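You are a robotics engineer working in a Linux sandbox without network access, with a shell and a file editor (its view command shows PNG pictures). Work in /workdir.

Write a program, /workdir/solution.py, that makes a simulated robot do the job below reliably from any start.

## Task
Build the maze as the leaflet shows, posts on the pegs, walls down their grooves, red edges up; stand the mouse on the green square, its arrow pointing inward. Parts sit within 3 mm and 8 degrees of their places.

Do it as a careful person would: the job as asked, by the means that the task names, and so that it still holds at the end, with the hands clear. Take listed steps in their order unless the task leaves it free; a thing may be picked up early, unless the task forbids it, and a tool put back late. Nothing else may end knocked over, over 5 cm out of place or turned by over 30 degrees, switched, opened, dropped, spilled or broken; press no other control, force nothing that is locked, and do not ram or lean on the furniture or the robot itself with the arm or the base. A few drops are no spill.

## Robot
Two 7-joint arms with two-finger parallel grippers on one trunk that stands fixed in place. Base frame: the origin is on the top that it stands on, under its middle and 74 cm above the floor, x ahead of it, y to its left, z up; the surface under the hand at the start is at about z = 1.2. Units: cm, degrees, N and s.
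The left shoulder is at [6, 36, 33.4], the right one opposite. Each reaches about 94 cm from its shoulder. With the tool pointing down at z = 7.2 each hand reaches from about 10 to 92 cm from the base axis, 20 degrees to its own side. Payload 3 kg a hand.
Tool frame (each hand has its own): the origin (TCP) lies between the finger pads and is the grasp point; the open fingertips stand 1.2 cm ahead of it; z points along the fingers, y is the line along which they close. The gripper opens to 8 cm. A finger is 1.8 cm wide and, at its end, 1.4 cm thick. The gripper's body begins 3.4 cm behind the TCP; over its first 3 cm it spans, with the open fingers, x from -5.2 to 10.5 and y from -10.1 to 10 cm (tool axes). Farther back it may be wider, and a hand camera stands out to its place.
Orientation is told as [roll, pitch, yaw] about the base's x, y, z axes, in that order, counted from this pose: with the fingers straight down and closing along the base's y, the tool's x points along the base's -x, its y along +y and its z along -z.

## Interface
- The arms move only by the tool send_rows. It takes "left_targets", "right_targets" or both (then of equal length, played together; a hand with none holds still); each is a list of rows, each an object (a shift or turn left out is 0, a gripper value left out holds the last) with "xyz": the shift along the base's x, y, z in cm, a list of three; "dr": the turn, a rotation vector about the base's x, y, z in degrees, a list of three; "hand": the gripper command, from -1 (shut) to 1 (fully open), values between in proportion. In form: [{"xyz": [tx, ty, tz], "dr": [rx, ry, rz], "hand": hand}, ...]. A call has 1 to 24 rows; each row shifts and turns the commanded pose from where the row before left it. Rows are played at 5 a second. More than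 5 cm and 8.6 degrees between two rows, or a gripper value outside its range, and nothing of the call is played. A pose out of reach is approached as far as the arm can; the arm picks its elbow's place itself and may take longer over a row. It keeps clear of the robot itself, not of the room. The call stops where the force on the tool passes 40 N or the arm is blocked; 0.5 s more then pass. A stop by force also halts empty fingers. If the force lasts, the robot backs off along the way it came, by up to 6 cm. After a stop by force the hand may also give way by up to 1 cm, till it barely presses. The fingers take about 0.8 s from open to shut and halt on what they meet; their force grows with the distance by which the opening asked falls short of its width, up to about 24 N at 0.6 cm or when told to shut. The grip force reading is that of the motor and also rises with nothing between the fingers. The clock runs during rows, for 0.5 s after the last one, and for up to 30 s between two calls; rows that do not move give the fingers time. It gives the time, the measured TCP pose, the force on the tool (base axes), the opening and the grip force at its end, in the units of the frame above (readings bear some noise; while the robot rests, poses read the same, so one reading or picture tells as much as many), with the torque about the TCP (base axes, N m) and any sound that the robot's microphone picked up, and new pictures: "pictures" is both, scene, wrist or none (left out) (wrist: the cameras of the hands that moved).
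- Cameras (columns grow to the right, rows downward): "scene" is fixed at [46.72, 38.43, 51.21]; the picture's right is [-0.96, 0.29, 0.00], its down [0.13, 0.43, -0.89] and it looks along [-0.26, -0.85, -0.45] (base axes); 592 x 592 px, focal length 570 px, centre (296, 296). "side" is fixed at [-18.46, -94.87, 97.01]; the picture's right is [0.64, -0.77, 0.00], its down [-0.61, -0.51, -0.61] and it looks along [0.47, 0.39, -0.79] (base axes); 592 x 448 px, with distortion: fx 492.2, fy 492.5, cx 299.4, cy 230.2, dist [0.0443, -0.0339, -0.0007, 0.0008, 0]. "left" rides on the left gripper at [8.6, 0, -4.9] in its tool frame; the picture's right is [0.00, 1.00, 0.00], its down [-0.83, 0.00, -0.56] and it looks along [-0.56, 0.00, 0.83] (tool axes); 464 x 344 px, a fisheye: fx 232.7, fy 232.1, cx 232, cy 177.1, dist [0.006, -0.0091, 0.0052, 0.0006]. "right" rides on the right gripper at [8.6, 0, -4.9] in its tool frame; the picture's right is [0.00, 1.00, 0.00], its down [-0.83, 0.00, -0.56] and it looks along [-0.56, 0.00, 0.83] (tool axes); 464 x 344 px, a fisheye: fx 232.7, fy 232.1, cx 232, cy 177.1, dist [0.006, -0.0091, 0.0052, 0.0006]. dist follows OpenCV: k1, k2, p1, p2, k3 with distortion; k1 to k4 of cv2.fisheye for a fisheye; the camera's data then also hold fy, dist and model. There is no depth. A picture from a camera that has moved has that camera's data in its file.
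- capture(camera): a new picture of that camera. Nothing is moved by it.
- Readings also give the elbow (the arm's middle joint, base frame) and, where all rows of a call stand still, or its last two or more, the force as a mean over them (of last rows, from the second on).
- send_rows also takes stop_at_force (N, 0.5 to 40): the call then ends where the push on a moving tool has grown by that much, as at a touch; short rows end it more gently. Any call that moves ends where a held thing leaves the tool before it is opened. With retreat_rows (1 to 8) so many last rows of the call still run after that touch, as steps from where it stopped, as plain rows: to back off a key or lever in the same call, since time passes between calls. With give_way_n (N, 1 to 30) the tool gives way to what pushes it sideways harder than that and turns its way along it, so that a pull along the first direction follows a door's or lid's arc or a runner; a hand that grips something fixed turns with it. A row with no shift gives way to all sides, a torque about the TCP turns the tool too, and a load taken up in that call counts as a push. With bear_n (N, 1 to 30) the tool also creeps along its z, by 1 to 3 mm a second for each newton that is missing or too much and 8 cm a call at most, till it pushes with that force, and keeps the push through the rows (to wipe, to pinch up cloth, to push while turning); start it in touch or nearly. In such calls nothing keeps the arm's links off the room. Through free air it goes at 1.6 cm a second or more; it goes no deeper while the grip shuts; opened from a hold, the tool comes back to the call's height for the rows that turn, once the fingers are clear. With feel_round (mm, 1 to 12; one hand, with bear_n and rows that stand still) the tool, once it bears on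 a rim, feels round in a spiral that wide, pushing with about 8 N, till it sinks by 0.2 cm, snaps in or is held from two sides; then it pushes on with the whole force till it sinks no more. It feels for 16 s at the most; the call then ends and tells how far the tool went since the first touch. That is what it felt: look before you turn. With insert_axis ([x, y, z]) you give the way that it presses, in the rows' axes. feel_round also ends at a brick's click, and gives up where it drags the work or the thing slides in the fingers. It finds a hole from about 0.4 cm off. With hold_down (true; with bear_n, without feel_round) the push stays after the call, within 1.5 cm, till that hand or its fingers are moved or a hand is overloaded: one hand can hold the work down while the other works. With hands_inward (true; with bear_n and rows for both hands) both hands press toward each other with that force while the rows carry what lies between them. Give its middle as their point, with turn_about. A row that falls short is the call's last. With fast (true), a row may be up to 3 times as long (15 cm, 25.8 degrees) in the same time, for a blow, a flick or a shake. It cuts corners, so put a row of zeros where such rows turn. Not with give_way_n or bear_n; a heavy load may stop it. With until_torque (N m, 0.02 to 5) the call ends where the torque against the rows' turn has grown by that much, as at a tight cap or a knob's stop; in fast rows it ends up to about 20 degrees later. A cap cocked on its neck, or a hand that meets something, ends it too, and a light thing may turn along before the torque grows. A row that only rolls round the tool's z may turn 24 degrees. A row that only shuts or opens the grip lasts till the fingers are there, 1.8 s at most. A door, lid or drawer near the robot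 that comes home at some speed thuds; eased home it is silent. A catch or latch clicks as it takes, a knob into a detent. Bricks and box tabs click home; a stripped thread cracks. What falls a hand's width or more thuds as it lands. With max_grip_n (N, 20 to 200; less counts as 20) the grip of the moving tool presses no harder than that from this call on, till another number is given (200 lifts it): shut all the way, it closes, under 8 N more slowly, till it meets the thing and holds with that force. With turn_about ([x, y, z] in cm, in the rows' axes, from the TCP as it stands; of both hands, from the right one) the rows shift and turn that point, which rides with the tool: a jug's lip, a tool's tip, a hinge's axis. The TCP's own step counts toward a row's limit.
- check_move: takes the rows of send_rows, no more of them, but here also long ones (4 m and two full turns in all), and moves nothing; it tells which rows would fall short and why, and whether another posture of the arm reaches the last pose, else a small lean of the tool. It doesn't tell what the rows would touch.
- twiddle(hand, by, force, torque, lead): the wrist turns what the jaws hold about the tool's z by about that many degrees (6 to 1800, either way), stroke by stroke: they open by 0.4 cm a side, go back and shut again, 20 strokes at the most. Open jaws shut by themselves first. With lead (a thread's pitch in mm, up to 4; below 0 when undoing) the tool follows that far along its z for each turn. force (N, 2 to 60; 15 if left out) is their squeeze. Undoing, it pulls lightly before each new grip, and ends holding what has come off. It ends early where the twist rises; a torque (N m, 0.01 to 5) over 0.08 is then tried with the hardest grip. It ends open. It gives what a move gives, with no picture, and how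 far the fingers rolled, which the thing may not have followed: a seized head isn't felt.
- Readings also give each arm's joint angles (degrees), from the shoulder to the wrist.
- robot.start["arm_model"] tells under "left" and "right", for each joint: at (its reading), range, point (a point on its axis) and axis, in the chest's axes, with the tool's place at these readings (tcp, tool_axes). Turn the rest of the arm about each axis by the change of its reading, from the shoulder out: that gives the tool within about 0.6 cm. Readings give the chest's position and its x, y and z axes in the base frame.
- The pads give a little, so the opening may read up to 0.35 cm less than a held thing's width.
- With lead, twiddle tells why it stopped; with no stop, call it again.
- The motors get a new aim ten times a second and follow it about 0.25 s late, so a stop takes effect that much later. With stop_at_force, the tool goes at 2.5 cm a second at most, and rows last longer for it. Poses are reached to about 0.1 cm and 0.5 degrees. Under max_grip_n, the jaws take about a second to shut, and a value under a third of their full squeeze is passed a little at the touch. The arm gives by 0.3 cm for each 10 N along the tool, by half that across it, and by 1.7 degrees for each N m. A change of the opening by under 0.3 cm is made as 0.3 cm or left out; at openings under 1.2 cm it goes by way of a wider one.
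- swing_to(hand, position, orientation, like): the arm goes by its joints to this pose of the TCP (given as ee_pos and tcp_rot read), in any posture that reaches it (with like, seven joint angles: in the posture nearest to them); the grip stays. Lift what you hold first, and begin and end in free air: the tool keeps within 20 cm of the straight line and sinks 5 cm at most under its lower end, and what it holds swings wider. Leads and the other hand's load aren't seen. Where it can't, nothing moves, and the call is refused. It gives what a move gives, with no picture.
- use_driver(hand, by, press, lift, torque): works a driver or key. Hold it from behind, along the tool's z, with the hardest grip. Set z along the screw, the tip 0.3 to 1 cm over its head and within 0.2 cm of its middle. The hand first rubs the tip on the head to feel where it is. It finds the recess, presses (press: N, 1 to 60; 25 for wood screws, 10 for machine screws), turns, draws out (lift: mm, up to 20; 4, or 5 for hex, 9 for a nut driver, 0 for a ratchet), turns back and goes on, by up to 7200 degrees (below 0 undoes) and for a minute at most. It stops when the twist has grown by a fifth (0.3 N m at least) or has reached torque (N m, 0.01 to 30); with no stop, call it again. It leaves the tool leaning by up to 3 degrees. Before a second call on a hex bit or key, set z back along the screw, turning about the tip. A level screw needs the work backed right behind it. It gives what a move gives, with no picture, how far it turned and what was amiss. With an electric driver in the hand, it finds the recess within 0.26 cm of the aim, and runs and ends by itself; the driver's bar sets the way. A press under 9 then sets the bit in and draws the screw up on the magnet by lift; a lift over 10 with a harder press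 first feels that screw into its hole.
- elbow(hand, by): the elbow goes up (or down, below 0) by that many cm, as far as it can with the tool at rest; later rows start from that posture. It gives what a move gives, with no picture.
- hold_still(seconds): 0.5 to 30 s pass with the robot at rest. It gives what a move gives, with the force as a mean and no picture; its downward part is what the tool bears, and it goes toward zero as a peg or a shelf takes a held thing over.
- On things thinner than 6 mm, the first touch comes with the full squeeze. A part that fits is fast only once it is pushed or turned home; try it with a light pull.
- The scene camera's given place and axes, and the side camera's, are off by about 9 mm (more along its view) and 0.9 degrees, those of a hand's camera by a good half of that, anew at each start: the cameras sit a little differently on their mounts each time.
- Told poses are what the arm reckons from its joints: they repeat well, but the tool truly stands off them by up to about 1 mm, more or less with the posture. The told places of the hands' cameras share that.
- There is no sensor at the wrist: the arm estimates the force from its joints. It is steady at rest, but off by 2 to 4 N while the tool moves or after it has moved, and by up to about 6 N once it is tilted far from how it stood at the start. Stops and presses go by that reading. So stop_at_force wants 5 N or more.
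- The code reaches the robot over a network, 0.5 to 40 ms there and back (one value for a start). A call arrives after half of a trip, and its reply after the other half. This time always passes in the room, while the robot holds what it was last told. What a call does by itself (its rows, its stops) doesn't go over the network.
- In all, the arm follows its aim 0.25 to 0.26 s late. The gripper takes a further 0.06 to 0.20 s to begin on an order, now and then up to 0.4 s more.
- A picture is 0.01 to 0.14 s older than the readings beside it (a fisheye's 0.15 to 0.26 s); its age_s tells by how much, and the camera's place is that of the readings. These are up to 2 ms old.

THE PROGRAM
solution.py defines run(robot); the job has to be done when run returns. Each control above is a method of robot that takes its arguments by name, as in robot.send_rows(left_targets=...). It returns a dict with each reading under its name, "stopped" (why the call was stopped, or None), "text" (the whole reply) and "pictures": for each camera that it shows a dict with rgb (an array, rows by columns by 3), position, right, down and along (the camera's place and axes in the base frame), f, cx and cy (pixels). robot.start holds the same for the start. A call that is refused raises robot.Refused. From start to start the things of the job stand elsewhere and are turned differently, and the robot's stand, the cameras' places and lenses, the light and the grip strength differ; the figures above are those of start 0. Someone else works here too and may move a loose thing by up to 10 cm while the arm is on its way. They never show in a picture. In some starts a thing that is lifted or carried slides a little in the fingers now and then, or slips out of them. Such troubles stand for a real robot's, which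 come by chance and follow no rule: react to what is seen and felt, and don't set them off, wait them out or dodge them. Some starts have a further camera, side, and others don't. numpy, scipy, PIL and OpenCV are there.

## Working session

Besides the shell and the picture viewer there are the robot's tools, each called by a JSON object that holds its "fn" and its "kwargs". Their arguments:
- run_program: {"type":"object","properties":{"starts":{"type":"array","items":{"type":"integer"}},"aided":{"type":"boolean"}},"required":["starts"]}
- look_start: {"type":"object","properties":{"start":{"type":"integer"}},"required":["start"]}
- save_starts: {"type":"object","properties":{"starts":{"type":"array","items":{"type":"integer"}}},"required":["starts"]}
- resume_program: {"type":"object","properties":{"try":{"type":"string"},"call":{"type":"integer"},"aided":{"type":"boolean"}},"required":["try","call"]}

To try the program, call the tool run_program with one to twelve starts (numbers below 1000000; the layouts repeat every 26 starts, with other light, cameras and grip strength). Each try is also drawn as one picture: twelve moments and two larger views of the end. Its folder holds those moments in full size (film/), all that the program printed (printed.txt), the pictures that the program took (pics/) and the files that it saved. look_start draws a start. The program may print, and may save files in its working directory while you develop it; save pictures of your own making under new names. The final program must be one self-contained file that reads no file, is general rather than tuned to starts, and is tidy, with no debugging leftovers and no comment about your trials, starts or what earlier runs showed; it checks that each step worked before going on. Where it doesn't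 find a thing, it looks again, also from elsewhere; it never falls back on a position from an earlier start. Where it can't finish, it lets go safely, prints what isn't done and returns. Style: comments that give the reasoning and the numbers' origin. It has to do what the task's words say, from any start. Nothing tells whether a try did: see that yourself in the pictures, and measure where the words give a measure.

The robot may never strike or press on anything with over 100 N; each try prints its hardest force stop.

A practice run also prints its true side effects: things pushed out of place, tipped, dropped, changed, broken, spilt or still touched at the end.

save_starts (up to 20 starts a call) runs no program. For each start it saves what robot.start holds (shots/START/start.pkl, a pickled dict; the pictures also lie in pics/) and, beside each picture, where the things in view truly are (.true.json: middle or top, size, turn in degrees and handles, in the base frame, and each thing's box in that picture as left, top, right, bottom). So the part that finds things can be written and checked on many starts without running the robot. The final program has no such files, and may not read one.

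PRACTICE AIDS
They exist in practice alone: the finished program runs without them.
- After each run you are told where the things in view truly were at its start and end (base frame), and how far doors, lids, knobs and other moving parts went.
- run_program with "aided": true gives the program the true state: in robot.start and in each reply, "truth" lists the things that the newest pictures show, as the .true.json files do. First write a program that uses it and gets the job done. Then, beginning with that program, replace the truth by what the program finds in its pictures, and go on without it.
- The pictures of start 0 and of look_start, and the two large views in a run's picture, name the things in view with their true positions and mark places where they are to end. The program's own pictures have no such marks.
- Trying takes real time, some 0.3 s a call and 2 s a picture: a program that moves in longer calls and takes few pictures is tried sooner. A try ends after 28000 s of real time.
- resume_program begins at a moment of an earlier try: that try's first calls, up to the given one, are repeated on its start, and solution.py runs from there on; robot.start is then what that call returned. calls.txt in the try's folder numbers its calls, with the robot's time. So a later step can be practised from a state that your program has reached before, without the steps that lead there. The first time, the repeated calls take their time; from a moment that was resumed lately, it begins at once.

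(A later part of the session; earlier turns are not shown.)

{"fn": "run_program", "kwargs": {"starts": [4004,4006,4009,4010,4014,4015,4017,4018,4020,4026,4028,4029]}}

```text
start 4004: the program ran to its end; ended at 819 s after 559 calls; force stops 0; side effects: none; picture: runs/069_start4004/film.png
truly, at the start (base frame, cm): maze post middle [51.6, -80.0, 1.8], turned -19.0 degrees; maze post middle [30.4, -25.6, 1.8], turned -57.0 degrees; maze post middle [20.8, -73.6, 1.8], turned 103.0 degrees; maze post middle [54.2, -19.0, 1.8], turned 35.0 degrees; maze post middle [46.2, -94.4, 1.8], turned 18.0 degrees; maze post middle [50.4, -22.0, 1.8], turned 39.0 degrees; maze wall middle [6.1, -19.0, 1.8], turned 135.0 degrees; maze wall middle [48.0, -73.2, 1.8], turned 56.0 degrees; maze wall middle [17.7, -8.3, 1.8], turned -4.0 degrees; maze wall middle [13.3, -65.3, 1.8], turned 90.0 degrees; maze wall middle [17.5, -24.5, 1.8], turned 141.0 degrees; maze wall middle [18.6, -88.2, 1.8], turned -62.0 degrees; maze wall middle [30.4, -7.7, 1.8], turned -13.0 degrees; maze wall middle [31.6, -79.3, 1.8], turned -105.0 degrees; maze wall middle [34.8, -14.9, 1.8], turned 140.0 degrees; robot mouse middle [7.3, -73.3, 1.1], turned -149.0 degrees
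truly, at the end (base frame, cm): maze post middle [31.6, -48.6, 3.0], turned 90.0 degrees; maze post middle [41.2, -58.2, 3.0], turned -90.0 degrees; maze post middle [41.2, -48.6, 3.0], turned 0.0 degrees; maze post middle [31.6, -58.2, 3.0], turned 90.0 degrees; maze post middle [31.6, -39.0, 3.0], turned 0.0 degrees; maze post middle [41.2, -39.0, 3.0], turned -90.0 degrees; maze wall middle [22.0, -53.5, 3.0], turned -90.0 degrees; maze wall middle [36.4, -48.6, 3.0], turned 0.0 degrees; maze wall middle [22.1, -43.8, 3.0], turned -90.0 degrees; maze wall middle [31.6, -63.0, 3.0], turned 90.0 degrees; maze wall middle [22.1, -62.9, 3.0], turned -90.0 degrees; maze wall middle [41.3, -53.4, 3.0], turned 90.0 degrees; maze wall middle [26.8, -39.0, 3.0], turned 0.0 degrees; maze wall middle [46.1, -58.2, 3.0], turned 180.0 degrees; maze wall middle [36.5, -39.1, 3.0], turned -180.0 degrees; robot mouse middle [26.8, -34.2, 2.3], turned -90.0 degrees
Trying again: the wall does not go in.

start 4006: the program ran to its end; ended at 789 s after 580 calls; force stops 0; side effects: none; picture: runs/069_start4006/film.png
truly, at the start (base frame, cm): maze post middle [40.6, -70.0, 1.8], turned 122.0 degrees; maze post middle [10.6, -3.2, 1.8], turned -163.0 degrees; maze post middle [28.6, -71.4, 1.8], turned 68.0 degrees; maze post middle [10.8, -22.0, 1.8], turned 42.0 degrees; maze post middle [49.4, -59.3, 1.8], turned 151.0 degrees; maze post middle [17.4, -2.2, 1.8], turned 179.0 degrees; maze wall middle [8.7, -8.3, 1.8], turned -11.0 degrees; maze wall middle [17.3, -31.3, 1.8], turned -100.0 degrees; maze wall middle [16.9, 7.6, 1.8], turned 149.0 degrees; maze wall middle [40.1, -56.6, 1.8], turned -124.0 degrees; maze wall middle [45.8,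 12.8, 1.8], turned 117.0 degrees; maze wall middle [13.0, -48.0, 1.8], turned -165.0 degrees; maze wall middle [29.6, 3.0, 1.8], turned -90.0 degrees; maze wall middle [27.6, -63.5, 1.8], turned -39.0 degrees; maze wall middle [45.8, -1.2, 1.8], turned -179.0 degrees; robot mouse middle [10.6, -61.8, 1.1], turned -145.0 degrees
truly, at the end (base frame, cm): maze post middle [31.6, -38.2, 3.0], turned 179.0 degrees; maze post middle [41.2, -19.0, 3.0], turned 3.0 degrees; maze post middle [31.6, -19.0, 3.0], turned 90.0 degrees; maze post middle [41.2, -28.6, 3.0], turned 0.0 degrees; maze post middle [31.6, -28.6, 3.0], turned -91.0 degrees; maze post middle [41.2, -38.2, 3.0], turned 0.0 degrees; maze wall middle [22.0, -43.0, 3.0], turned -90.0 degrees; maze wall middle [22.0, -33.4, 3.0], turned -90.0 degrees; maze wall middle [26.9, -19.0, 3.0], turned -180.0 degrees; maze wall middle [36.4, -19.1, 3.0], turned 180.0 degrees; maze wall middle [36.4, -28.7, 3.0], turned 0.0 degrees; maze wall middle [22.0, -23.8, 3.0], turned -90.0 degrees; maze wall middle [46.1, -38.2, 3.0], turned 180.0 degrees; maze wall middle [31.6, -43.0, 3.0], turned -90.0 degrees; maze wall middle [41.2, -33.4, 3.0], turned 90.0 degrees; robot mouse middle [26.8, -14.1, 2.3], turned -90.0 degrees
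Trying again: a mouse is no longer where it was.

start 4009: the program ran to its end; ended at 719 s after 520 calls; force stops 0; side effects: none; picture: runs/069_start4009/film.png
truly, at the start (base frame, cm): maze post middle [41.8, -52.3, 1.8], turned 157.0 degrees; maze post middle [53.5, -5.0, 1.8], turned 71.0 degrees; maze post middle [5.7, -59.5, 1.8], turned 101.0 degrees; maze post middle [28.3, -3.8, 1.8], turned -62.0 degrees; maze post middle [24.7, -75.7, 1.8], turned 76.0 degrees; maze post middle [38.2, -0.7, 1.8], turned -132.0 degrees; maze wall middle [20.2, -3.0, 1.8], turned 175.0 degrees; maze wall middle [26.4, -56.2, 1.8], turned 177.0 degrees; maze wall middle [59.4, 7.0, 1.8], turned 12.0 degrees; maze wall middle [12.1, -23.7, 1.8], turned 137.0 degrees; maze wall middle [30.6, 3.7, 1.8], turned -52.0 degrees; maze wall middle [41.1, -73.5, 1.8], turned 9.0 degrees; maze wall middle [43.5, 2.9, 1.8], turned -94.0 degrees; maze wall middle [17.8, -46.8, 1.8], turned -125.0 degrees; maze wall middle [29.8, 12.6, 1.8], turned -134.0 degrees; robot mouse middle [39.0, -62.1, 1.1], turned 129.0 degrees
truly, at the end (base frame, cm): maze post middle [41.2, -38.2, 3.0], turned 0.0 degrees; maze post middle [41.2, -28.6, 3.0], turned -90.0 degrees; maze post middle [41.2, -19.0, 3.0], turned 180.0 degrees; maze post middle [31.6, -28.6, 3.0], turned 180.0 degrees; maze post middle [31.6, -19.0, 3.0], turned 180.0 degrees; maze post middle [31.6, -38.2, 3.0], turned -180.0 degrees; maze wall middle [36.5, -19.0, 3.0], turned 0.0 degrees; maze wall middle [22.0, -43.0, 3.0], turned 90.0 degrees; maze wall middle [36.5, -28.6, 3.0], turned 0.0 degrees; maze wall middle [22.1, -23.8, 3.0], turned 90.0 degrees; maze wall middle [26.8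, -19.0, 3.0], turned 180.0 degrees; maze wall middle [31.7, -43.0, 3.0], turned -90.0 degrees; maze wall middle [41.2, -33.5, 3.0], turned 90.0 degrees; maze wall middle [22.0, -33.4, 3.0], turned 90.0 degrees; maze wall middle [46.0, -38.2, 3.0], turned 180.0 degrees; robot mouse middle [26.8, -14.2, 2.3], turned -90.0 degrees

start 4010: the program ran to its end; ended at 787 s after 546 calls; force stops 0; side effects: none; picture: runs/069_start4010/film.png
truly, at the start (base frame, cm): maze post middle [38.5, -30.8, 1.8], turned -105.0 degrees; maze post middle [13.5, 10.3, 1.8], turned -35.0 degrees; maze post middle [31.7, -47.6, 1.8], turned 44.0 degrees; maze post middle [16.0, -0.4, 1.8], turned -158.0 degrees; maze post middle [13.5, -20.3, 1.8], turned 107.0 degrees; maze post middle [9.6, 24.1, 1.8], turned -96.0 degrees; maze wall middle [25.8, 33.2, 1.8], turned -106.0 degrees; maze wall middle [52.8, -35.4, 1.8], turned 23.0 degrees; maze wall middle [7.3, 15.3, 1.8], turned -169.0 degrees; maze wall middle [25.1, -26.5, 1.8], turned -100.0 degrees; maze wall middle [42.6, 38.8, 1.8], turned 23.0 degrees; maze wall middle [9.7, -12.0, 1.8], turned 126.0 degrees; maze wall middle [55.9, 31.5, 1.8], turned -142.0 degrees; maze wall middle [25.1, -35.9, 1.8], turned -40.0 degrees; maze wall middle [33.1, 32.0, 1.8], turned 153.0 degrees; robot mouse middle [45.0, -24.8, 1.1], turned -82.0 degrees
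truly, at the end (base frame, cm): maze post middle [31.6, -8.2, 3.0], turned -89.0 degrees; maze post middle [31.6, 11.0, 3.0], turned 90.0 degrees; maze post middle [41.2, 11.0, 3.0], turned 0.0 degrees; maze post middle [31.6, 1.4, 3.0], turned 176.0 degrees; maze post middle [41.2, -8.2, 3.0], turned 0.0 degrees; maze post middle [41.2, 1.4, 3.0], turned 180.0 degrees; maze wall middle [22.0, 6.2, 3.0], turned 90.0 degrees; maze wall middle [26.8, 11.1, 3.0], turned 180.0 degrees; maze wall middle [31.6, -13.0, 3.0], turned -90.0 degrees; maze wall middle [41.2, -3.5, 3.0], turned 90.0 degrees; maze wall middle [36.4, 1.3, 3.0], turned 0.0 degrees; maze wall middle [46.0, -8.2, 3.0], turned 0.0 degrees; maze wall middle [22.0, -3.3, 3.0], turned -90.0 degrees; maze wall middle [22.1, -12.9, 3.0], turned -90.0 degrees; maze wall middle [36.5, 11.0, 3.0], turned 0.0 degrees; robot mouse middle [26.8, 15.8, 2.3], turned -90.0 degrees

start 4014: the program ran to its end; ended at 938 s after 653 calls; force stops 0; side effects: none; picture: runs/069_start4014/film.png
truly, at the start (base frame, cm): maze post middle [52.2, -78.1, 1.8], turned -73.0 degrees; maze post middle [16.6, -49.3, 1.8], turned -116.0 degrees; maze post middle [9.5, -66.7, 1.8], turned 4.0 degrees; maze post middle [46.3, -3.6, 1.8], turned -52.0 degrees; maze post middle [13.0, -71.6, 1.8], turned 107.0 degrees; maze post middle [48.9, -13.6, 1.8], turned 159.0 degrees; maze wall middle [19.2, -24.3, 1.8], turned -23.0 degrees; maze wall middle [42.4, -79.8, 1.8], turned 100.0 degrees; maze wall middle [33.0, -22.3, 1.8], turned -37.0 degrees; maze wall middle [12.9, -82.0, 1.8], turned 134.0 degrees; maze wall middle [32.6, -11.6, 1.8], turned -166.0 degrees; maze wall middle [60.8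, -75.4, 1.8], turned 59.0 degrees; maze wall middle [44.4, -25.2, 1.8], turned -164.0 degrees; maze wall middle [23.3, -87.5, 1.8], turned 43.0 degrees; maze wall middle [42.7, -12.5, 1.8], turned 120.0 degrees; robot mouse middle [33.0, -82.5, 1.1], turned -28.0 degrees
truly, at the end (base frame, cm): maze post middle [31.6, -39.0, 3.0], turned 0.0 degrees; maze post middle [41.2, -48.6, 3.0], turned -91.0 degrees; maze post middle [41.2, -39.0, 3.0], turned 90.0 degrees; maze post middle [41.2, -58.2, 3.0], turned 180.0 degrees; maze post middle [31.6, -58.2, 3.0], turned -90.0 degrees; maze post middle [31.6, -48.6, 3.0], turned 91.0 degrees; maze wall middle [22.0, -62.9, 3.0], turned -90.0 degrees; maze wall middle [36.4, -48.5, 3.0], turned -180.0 degrees; maze wall middle [22.0, -43.8, 3.0], turned -90.0 degrees; maze wall middle [45.9, -58.2, 3.0], turned -180.0 degrees; maze wall middle [31.6, -63.0, 3.0], turned 90.0 degrees; maze wall middle [22.0, -53.4, 3.0], turned 90.0 degrees; maze wall middle [36.5, -38.9, 3.0], turned -180.0 degrees; maze wall middle [41.2, -53.4, 3.0], turned -90.0 degrees; maze wall middle [26.8, -39.0, 3.0], turned 0.0 degrees; robot mouse middle [26.8, -34.3, 2.3], turned -90.0 degrees
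Searching: a post slipped out of the fingers.

start 4015: the program ran to its end; ended at 714 s after 527 calls; force stops 0; side effects: none; picture: runs/069_start4015/film.png
truly, at the start (base frame, cm): maze post middle [39.4, -32.2, 1.8], turned 148.0 degrees; maze post middle [34.0, 32.2, 1.8], turned 27.0 degrees; maze post middle [16.9, -30.7, 1.8], turned -3.0 degrees; maze post middle [48.6, 37.2, 1.8], turned 15.0 degrees; maze post middle [39.7, -37.8, 1.8], turned 51.0 degrees; maze post middle [29.6, 35.5, 1.8], turned -137.0 degrees; maze wall middle [39.3, 33.9, 1.8], turned 106.0 degrees; maze wall middle [52.5, -37.7, 1.8], turned 8.0 degrees; maze wall middle [16.6, 28.5, 1.8], turned 76.0 degrees; maze wall middle [12.2, -16.6, 1.8], turned -101.0 degrees; maze wall middle [47.0, 28.7, 1.8], turned -94.0 degrees; maze wall middle [31.3, -26.6, 1.8], turned -94.0 degrees; maze wall middle [11.1, 13.3, 1.8], turned 50.0 degrees; maze wall middle [45.7, -27.1, 1.8], turned 91.0 degrees; maze wall middle [57.1, 28.0, 1.8], turned -93.0 degrees; robot mouse middle [41.4, -44.1, 1.1], turned -132.0 degrees
truly, at the end (base frame, cm): maze post middle [31.6, 1.4, 3.0], turned 90.0 degrees; maze post middle [31.6, 11.0, 3.0], turned -90.0 degrees; maze post middle [41.2, 1.4, 3.0], turned -87.0 degrees; maze post middle [41.2, -8.2, 3.0], turned 0.0 degrees; maze post middle [31.6, -8.2, 3.0], turned 180.0 degrees; maze post middle [41.2, 11.0, 3.0], turned -90.0 degrees; maze wall middle [31.6, -12.9, 3.0], turned 90.0 degrees; maze wall middle [26.8, 11.0, 3.0], turned 0.0 degrees; maze wall middle [22.0, -3.5, 3.0], turned 90.0 degrees; maze wall middle [22.0, -12.9, 3.0], turned 90.0 degrees; maze wall middle [46.1, -8.2, 3.0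], turned -180.0 degrees; maze wall middle [41.3, -3.5, 3.0], turned -90.0 degrees; maze wall middle [36.5, 11.1, 3.0], turned -180.0 degrees; maze wall middle [36.3, 1.4, 3.0], turned 0.0 degrees; maze wall middle [22.0, 6.1, 3.0], turned 90.0 degrees; robot mouse middle [26.8, 16.0, 2.3], turned -90.0 degrees

start 4017: the program ran to its end; ended at 927 s after 653 calls; force stops 0; side effects: none; picture: runs/069_start4017/film.png
truly, at the start (base frame, cm): maze post middle [56.8, -46.6, 1.8], turned -58.0 degrees; maze post middle [8.8, 7.2, 1.8], turned 137.0 degrees; maze post middle [37.4, -42.2, 1.8], turned 49.0 degrees; maze post middle [38.2, 6.9, 1.8], turned -7.0 degrees; maze post middle [47.9, -45.4, 1.8], turned -101.0 degrees; maze post middle [21.2, 7.4, 1.8], turned -118.0 degrees; maze wall middle [47.0, 12.5, 1.8], turned 40.0 degrees; maze wall middle [28.4, -56.3, 1.8], turned 140.0 degrees; maze wall middle [10.6, 14.1, 1.8], turned 164.0 degrees; maze wall middle [12.7, -65.0, 1.8], turned -171.0 degrees; maze wall middle [41.4, 24.3, 1.8], turned -53.0 degrees; maze wall middle [9.0, -50.5, 1.8], turned 162.0 degrees; maze wall middle [33.9, 15.5, 1.8], turned -88.0 degrees; maze wall middle [50.6, -56.7, 1.8], turned 136.0 degrees; maze wall middle [26.3, 11.9, 1.8], turned 79.0 degrees; robot mouse middle [36.5, -66.1, 1.1], turned 175.0 degrees
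truly, at the end (base frame, cm): maze post middle [41.2, -9.0, 3.0], turned 90.0 degrees; maze post middle [41.2, -18.6, 3.0], turned 90.0 degrees; maze post middle [31.6, -9.0, 3.0], turned 90.0 degrees; maze post middle [31.6, -28.2, 3.0], turned -88.0 degrees; maze post middle [41.2, -28.2, 3.0], turned -91.0 degrees; maze post middle [31.6, -18.6, 3.0], turned -85.0 degrees; maze wall middle [41.3, -23.4, 3.0], turned -90.0 degrees; maze wall middle [36.4, -9.0, 3.0], turned 180.0 degrees; maze wall middle [22.0, -33.0, 3.0], turned -90.0 degrees; maze wall middle [22.1, -23.3, 3.0], turned -90.0 degrees; maze wall middle [36.4, -18.5, 3.0], turned 0.0 degrees; maze wall middle [22.1, -13.8, 3.0], turned -90.0 degrees; maze wall middle [46.1, -28.2, 3.0], turned -180.0 degrees; maze wall middle [26.9, -9.0, 3.0], turned -180.0 degrees; maze wall middle [31.7, -33.0, 3.0], turned -91.0 degrees; robot mouse middle [26.8, -4.1, 2.3], turned -90.0 degrees
Searching: a post slipped out of the fingers.
Searching: a mouse slipped out of the fingers.

start 4018: the program ran to its end; ended at 730 s after 552 calls; force stops 0; side effects: none; picture: runs/069_start4018/film.png
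truly, at the start (base frame, cm): maze post middle [36.0, -80.8, 1.8], turned -68.0 degrees; maze post middle [26.2, 1.1, 1.8], turned 53.0 degrees; maze post middle [32.4, -62.7, 1.8], turned -133.0 degrees; maze post middle [11.0, -25.2, 1.8], turned -166.0 degrees; maze post middle [38.8, -88.0, 1.8], turned -127.0 degrees; maze post middle [13.3, -15.1, 1.8], turned -154.0 degrees; maze wall middle [19.3, -10.0, 1.8], turned -107.0 degrees; maze wall middle [6.3, -72.9, 1.8], turned -62.0 degrees; maze wall middle [11.1, 4.1, 1.8], turned 11.0 degrees; maze wall middle [17.3, -74.9, 1.8], turned 137.0 degrees; maze wall middle [51.1, -3.2, 1.8], turned -151.0 degrees; maze wall middle [55.1, -72.7, 1.8], turned -31.0 degrees; maze wall middle [35.0, -3.8, 1.8], turned -32.0 degrees; maze wall middle [24.3, -73.3, 1.8], turned 100.0 degrees; maze wall middle [44.3, -11.9, 1.8], turned -117.0 degrees; robot mouse middle [15.8, -59.7, 1.1], turned -20.0 degrees
truly, at the end (base frame, cm): maze post middle [31.6, -38.6, 3.0], turned -1.0 degrees; maze post middle [31.6, -48.2, 3.0], turned 0.0 degrees; maze post middle [41.2, -38.6, 3.0], turned 180.0 degrees; maze post middle [41.2, -48.2, 3.0], turned -90.0 degrees; maze post middle [31.6, -29.0, 3.0], turned 178.0 degrees; maze post middle [41.2, -29.0, 3.0], turned -90.0 degrees; maze wall middle [22.0, -33.9, 3.0], turned -89.0 degrees; maze wall middle [21.9, -43.4, 3.0], turned -90.0 degrees; maze wall middle [22.0, -53.0, 3.0], turned -90.0 degrees; maze wall middle [36.5, -29.1, 3.0], turned 180.0 degrees; maze wall middle [41.2, -43.5, 3.0], turned 90.0 degrees; maze wall middle [36.4, -38.6, 3.0], turned 0.0 degrees; maze wall middle [26.8, -29.0, 3.0], turned 0.0 degrees; maze wall middle [31.6, -53.0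, 3.0], turned 90.0 degrees; maze wall middle [46.0, -48.2, 3.0], turned 180.0 degrees; robot mouse middle [26.8, -24.2, 2.3], turned -90.0 degrees

start 4020: the program ran to its end; ended at 706 s after 522 calls; force stops 0; side effects: none; picture: runs/069_start4020/film.png
truly, at the start (base frame, cm): maze post middle [12.3, -3.7, 1.8], turned -129.0 degrees; maze post middle [38.9, 41.8, 1.8], turned 137.0 degrees; maze post middle [56.1, -25.2, 1.8], turned -89.0 degrees; maze post middle [39.1, 25.6, 1.8], turned 106.0 degrees; maze post middle [51.6, -45.5, 1.8], turned 178.0 degrees; maze post middle [24.2, 28.1, 1.8], turned -168.0 degrees; maze wall middle [47.4, 42.9, 1.8], turned 131.0 degrees; maze wall middle [20.6, -19.8, 1.8], turned -173.0 degrees; maze wall middle [14.1, 18.9, 1.8], turned -97.0 degrees; maze wall middle [26.0, -43.9, 1.8], turned 65.0 degrees; maze wall middle [16.8, 35.0, 1.8], turned -98.0 degrees; maze wall middle [21.5, -29.4, 1.8], turned -50.0 degrees; maze wall middle [46.2, 23.8, 1.8], turned 158.0 degrees; maze wall middle [40.7, -28.4, 1.8], turned -68.0 degrees; maze wall middle [6.5, 15.3, 1.8], turned 12.0 degrees; robot mouse middle [34.2, -28.7, 1.1], turned 8.0 degrees
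truly, at the end (base frame, cm): maze post middle [41.2, 1.4, 3.0], turned -90.0 degrees; maze post middle [41.2, -8.2, 3.0], turned -90.0 degrees; maze post middle [41.2, 11.0, 3.0], turned 0.0 degrees; maze post middle [31.6, 11.0, 3.0], turned 90.0 degrees; maze post middle [31.6, -8.2, 3.0], turned -90.0 degrees; maze post middle [31.6, 1.4, 3.0], turned -90.0 degrees; maze wall middle [26.9, 10.9, 3.0], turned 180.0 degrees; maze wall middle [31.6, -13.1, 3.0], turned -90.0 degrees; maze wall middle [36.4, 1.4, 3.0], turned 0.0 degrees; maze wall middle [36.4, 11.0, 3.0], turned 0.0 degrees; maze wall middle [22.0, -3.4, 3.0], turned 90.0 degrees; maze wall middle [22.0, -13.0, 3.0], turned 90.0 degrees; maze wall middle [46.1, -8.2, 3.0], turned 180.0 degrees; maze wall middle [41.2, -3.4, 3.0], turned -90.0 degrees; maze wall middle [22.0, 6.3, 3.0], turned -90.0 degrees; robot mouse middle [26.7, 15.7, 2.3], turned -90.0 degrees

start 4026: the program ran to its end; ended at 878 s after 593 calls; force stops 0; side effects: none; picture: runs/069_start4026/film.png
truly, at the start (base frame, cm): maze post middle [24.1, -64.6, 1.8], turned -99.0 degrees; maze post middle [33.1, 2.5, 1.8], turned 23.0 degrees; maze post middle [39.3, -55.5, 1.8], turned -107.0 degrees; maze post middle [29.1, 4.8, 1.8], turned -45.0 degrees; maze post middle [45.4, -61.3, 1.8], turned -154.0 degrees; maze post middle [58.7, -3.9, 1.8], turned -30.0 degrees; maze wall middle [16.7, -1.5, 1.8], turned -89.0 degrees; maze wall middle [2.9, -51.8, 1.8], turned -165.0 degrees; maze wall middle [21.7, 13.6, 1.8], turned 138.0 degrees; maze wall middle [48.0, -71.6, 1.8], turned 4.0 degrees; maze wall middle [34.6, 11.0, 1.8], turned 81.0 degrees; maze wall middle [17.3, -51.5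, 1.8], turned 76.0 degrees; maze wall middle [37.8, -4.1, 1.8], turned -83.0 degrees; maze wall middle [57.1, -64.8, 1.8], turned 126.0 degrees; maze wall middle [23.1, -1.5, 1.8], turned 7.0 degrees; robot mouse middle [34.2, -63.3, 1.1], turned 147.0 degrees
truly, at the end (base frame, cm): maze post middle [41.2, -28.6, 3.0], turned -89.0 degrees; maze post middle [31.6, -38.2, 3.0], turned 0.0 degrees; maze post middle [41.2, -38.2, 3.0], turned 179.0 degrees; maze post middle [31.6, -19.0, 3.0], turned -90.0 degrees; maze post middle [31.6, -28.6, 3.0], turned -90.0 degrees; maze post middle [41.2, -19.0, 3.0], turned -90.0 degrees; maze wall middle [22.0, -42.9, 3.0], turned 90.0 degrees; maze wall middle [22.1, -23.8, 3.0], turned 90.0 degrees; maze wall middle [26.9, -19.0, 3.0], turned 180.0 degrees; maze wall middle [46.1, -38.3, 3.0], turned 0.0 degrees; maze wall middle [41.2, -33.4, 3.0], turned -90.0 degrees; maze wall middle [22.0, -33.4, 3.0], turned -90.0 degrees; maze wall middle [31.7, -43.0, 3.0], turned 90.0 degrees; maze wall middle [36.4, -28.6, 3.0], turned -180.0 degrees; maze wall middle [36.5, -19.0, 3.0], turned 0.0 degrees; robot mouse middle [26.8, -14.2, 2.3], turned -90.0 degrees
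Searching: a wall slipped out of the fingers.

start 4028: the program ran to its end; ended at 910 s after 640 calls; force stops 0; side effects: none; picture: runs/069_start4028/film.png
truly, at the start (base frame, cm): maze post middle [38.2, -70.0, 1.8], turned -13.0 degrees; maze post middle [17.2, -11.2, 1.8], turned -74.0 degrees; maze post middle [34.0, -73.8, 1.8], turned 35.0 degrees; maze post middle [14.4, -15.5, 1.8], turned -85.0 degrees; maze post middle [29.2, -64.6, 1.8], turned -119.0 degrees; maze post middle [60.8, -4.7, 1.8], turned -49.0 degrees; maze wall middle [65.2, -11.7, 1.8], turned -19.0 degrees; maze wall middle [25.2, -70.7, 1.8], turned 46.0 degrees; maze wall middle [10.9, -19.7, 1.8], turned -83.0 degrees; maze wall middle [11.0, -61.0, 1.8], turned 56.0 degrees; maze wall middle [34.0, 6.0, 1.8], turned -103.0 degrees; maze wall middle [23.3, -61.3, 1.8], turned -177.0 degrees; maze wall middle [43.6, -8.8, 1.8], turned -8.0 degrees; maze wall middle [50.0, -70.6, 1.8], turned -75.0 degrees; maze wall middle [33.3, -10.8, 1.8], turned 66.0 degrees; robot mouse middle [52.4, -83.7, 1.1], turned -109.0 degrees
truly, at the end (base frame, cm): maze post middle [31.6, -48.2, 3.0], turned 0.0 degrees; maze post middle [41.2, -29.0, 3.0], turned -180.0 degrees; maze post middle [31.6, -29.0, 3.0], turned 91.0 degrees; maze post middle [41.2, -48.2, 3.0], turned -175.0 degrees; maze post middle [41.2, -38.6, 3.0], turned 92.0 degrees; maze post middle [31.6, -38.6, 3.0], turned 178.0 degrees; maze wall middle [22.1, -33.7, 3.0], turned -90.0 degrees; maze wall middle [46.1, -48.1, 3.0], turned 0.0 degrees; maze wall middle [22.1, -53.0, 3.0], turned 90.0 degrees; maze wall middle [36.5, -29.0, 3.0], turned -180.0 degrees; maze wall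 middle [36.4, -38.7, 3.0], turned 180.0 degrees; maze wall middle [22.1, -43.4, 3.0], turned -90.0 degrees; maze wall middle [41.2, -43.3, 3.0], turned 90.0 degrees; maze wall middle [26.8, -29.1, 3.0], turned 0.0 degrees; maze wall middle [31.6, -53.0, 3.0], turned -90.0 degrees; robot mouse middle [26.8, -24.2, 2.3], turned -90.0 degrees
Trying again: the post does not show in the fingers as it should.
Trying again: the wall did not come up as it should.
Searching: a wall slipped out of the fingers.
Trying again: the hand was held up where it should be free.

start 4029: the program ran to its end; ended at 1009 s after 658 calls; force stops 0; side effects: none; picture: runs/069_start4029/film.png
truly, at the start (base frame, cm): maze post middle [35.3, -43.4, 1.8], turned -152.0 degrees; maze post middle [21.4, 6.4, 1.8], turned 20.0 degrees; maze post middle [26.9, -46.4, 1.8], turned 114.0 degrees; maze post middle [17.6, 20.4, 1.8], turned 102.0 degrees; maze post middle [25.4, -58.0, 1.8], turned 175.0 degrees; maze post middle [31.1, 25.2, 1.8], turned 137.0 degrees; maze wall middle [38.3, 14.1, 1.8], turned 10.0 degrees; maze wall middle [41.9, -44.9, 1.8], turned 91.0 degrees; maze wall middle [29.1, 15.7, 1.8], turned 89.0 degrees; maze wall middle [49.9, -48.9, 1.8], turned 5.0 degrees; maze wall middle [38.2, 24.5, 1.8], turned 58.0 degrees; maze wall middle [20.2, -42.9, 1.8], turned -160.0 degrees; maze wall middle [53.9, 13.3, 1.8], turned -107.0 degrees; maze wall middle [18.3, -25.9, 1.8], turned 115.0 degrees; maze wall middle [7.3, 13.2, 1.8], turned -124.0 degrees; robot mouse middle [34.4, -55.2, 1.1], turned 0.0 degrees
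truly, at the end (base frame, cm): maze post middle [31.6, -9.0, 3.0], turned 178.0 degrees; maze post middle [41.2, -28.2, 3.0], turned 177.0 degrees; maze post middle [41.2, -9.0, 3.0], turned -175.0 degrees; maze post middle [31.6, -18.6, 3.0], turned 179.0 degrees; maze post middle [41.2, -18.6, 3.0], turned 180.0 degrees; maze post middle [31.6, -28.2, 3.0], turned -180.0 degrees; maze wall middle [46.0, -28.3, 3.0], turned -180.0 degrees; maze wall middle [31.6, -33.0, 3.0], turned 90.0 degrees; maze wall middle [21.9, -23.5, 3.0], turned -90.0 degrees; maze wall middle [22.0, -13.8, 3.0], turned -90.0 degrees; maze wall middle [36.4, -18.6, 3.0], turned 180.0 degrees; maze wall middle [36.4, -9.1, 3.0], turned 180.0 degrees; maze wall middle [41.2, -23.3, 3.0], turned -90.0 degrees; maze wall middle [22.0, -33.0, 3.0], turned 90.0 degrees; maze wall middle [26.8, -9.0, 3.0], turned -180.0 degrees; robot mouse middle [26.8, -4.2, 2.3], turned -90.0 degrees
Searching: a wall slipped out of the fingers.
Searching: a wall slipped out of the fingers.
Searching: a wall slipped out of the fingers.
```

View /workdir/runs/069_start4029/film.png

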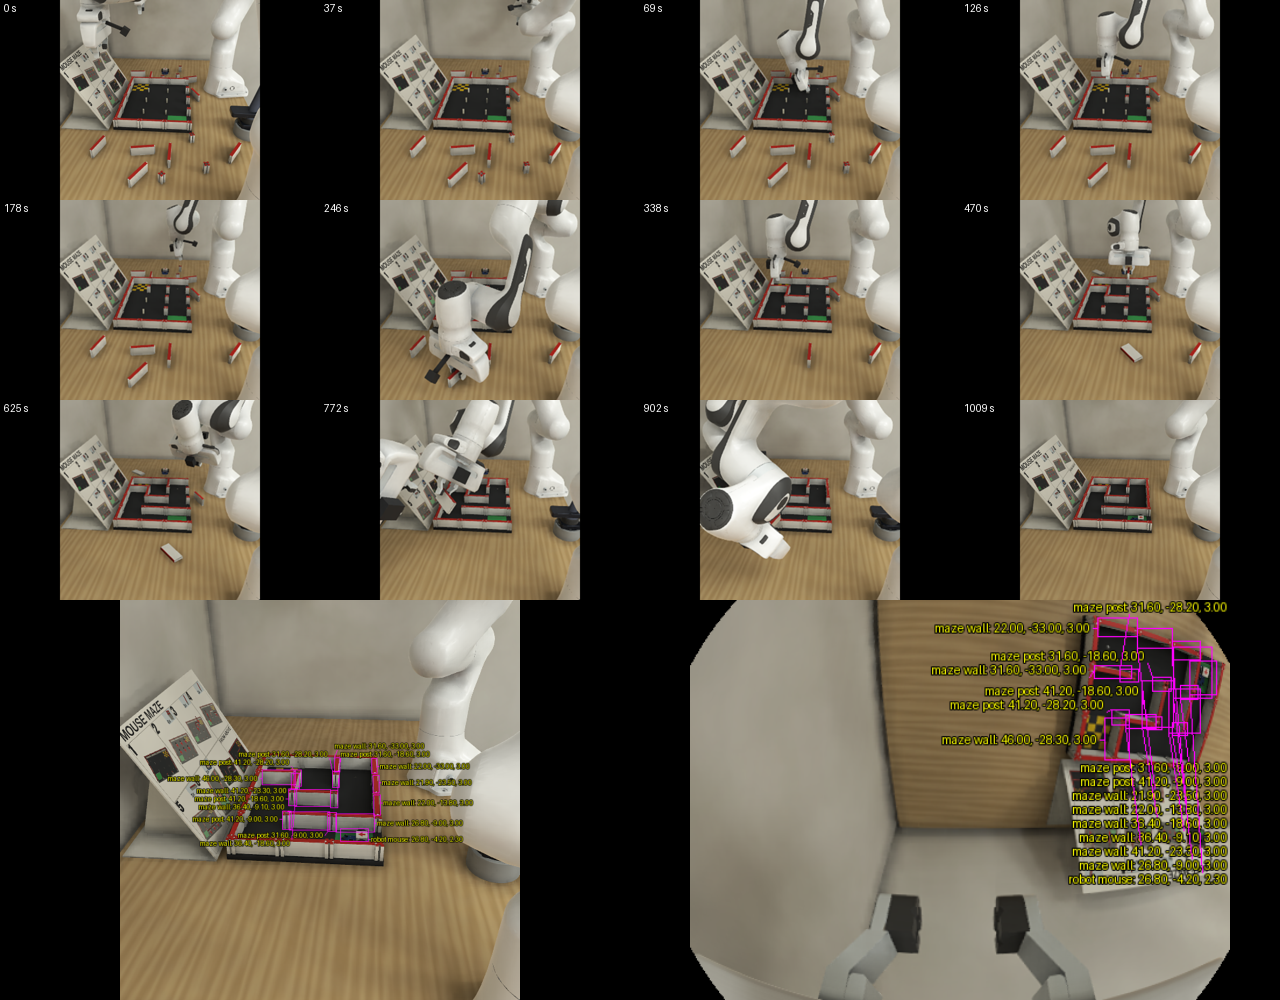

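```bash
cd /workdir && cmp solution.py runs/069_start4029/solution.py && cmp solution.py runs/068_start3017/solution.py && echo "same file"; cat runs/06[89]_*/printed.txt | grep -c "slipped out"; grep -l "slipped out" runs/06[89]_*/printed.txt | wc -l; cat runs/06[89]_*/printed.txt | grep "Trying again\|Not finished" | sort | uniq -c; grep -l "Trying again" runs/06[89]_*/printed.txt | wc -l
```

```text
same file
9
6
      3 Trying again: a mouse is no longer where it was.
      1 Trying again: a post is no longer where it was.
      1 Trying again: a wall is no longer where it was.
      2 Trying again: no clear way for the right arm.
      2 Trying again: the fingers did not close on the mouse.
      1 Trying again: the fingers did not close on the wall.
      1 Trying again: the fingers met something on their way down to a post.
      1 Trying again: the hand was held up where it should be free.
      1 Trying again: the post does not show in the fingers as it should.
      1 Trying again: the post has been moved.
      1 Trying again: the wall did not come up as it should.
      3 Trying again: the wall does not go in.
      1 Trying again: the wall does not show in the fingers as it should.
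9
```

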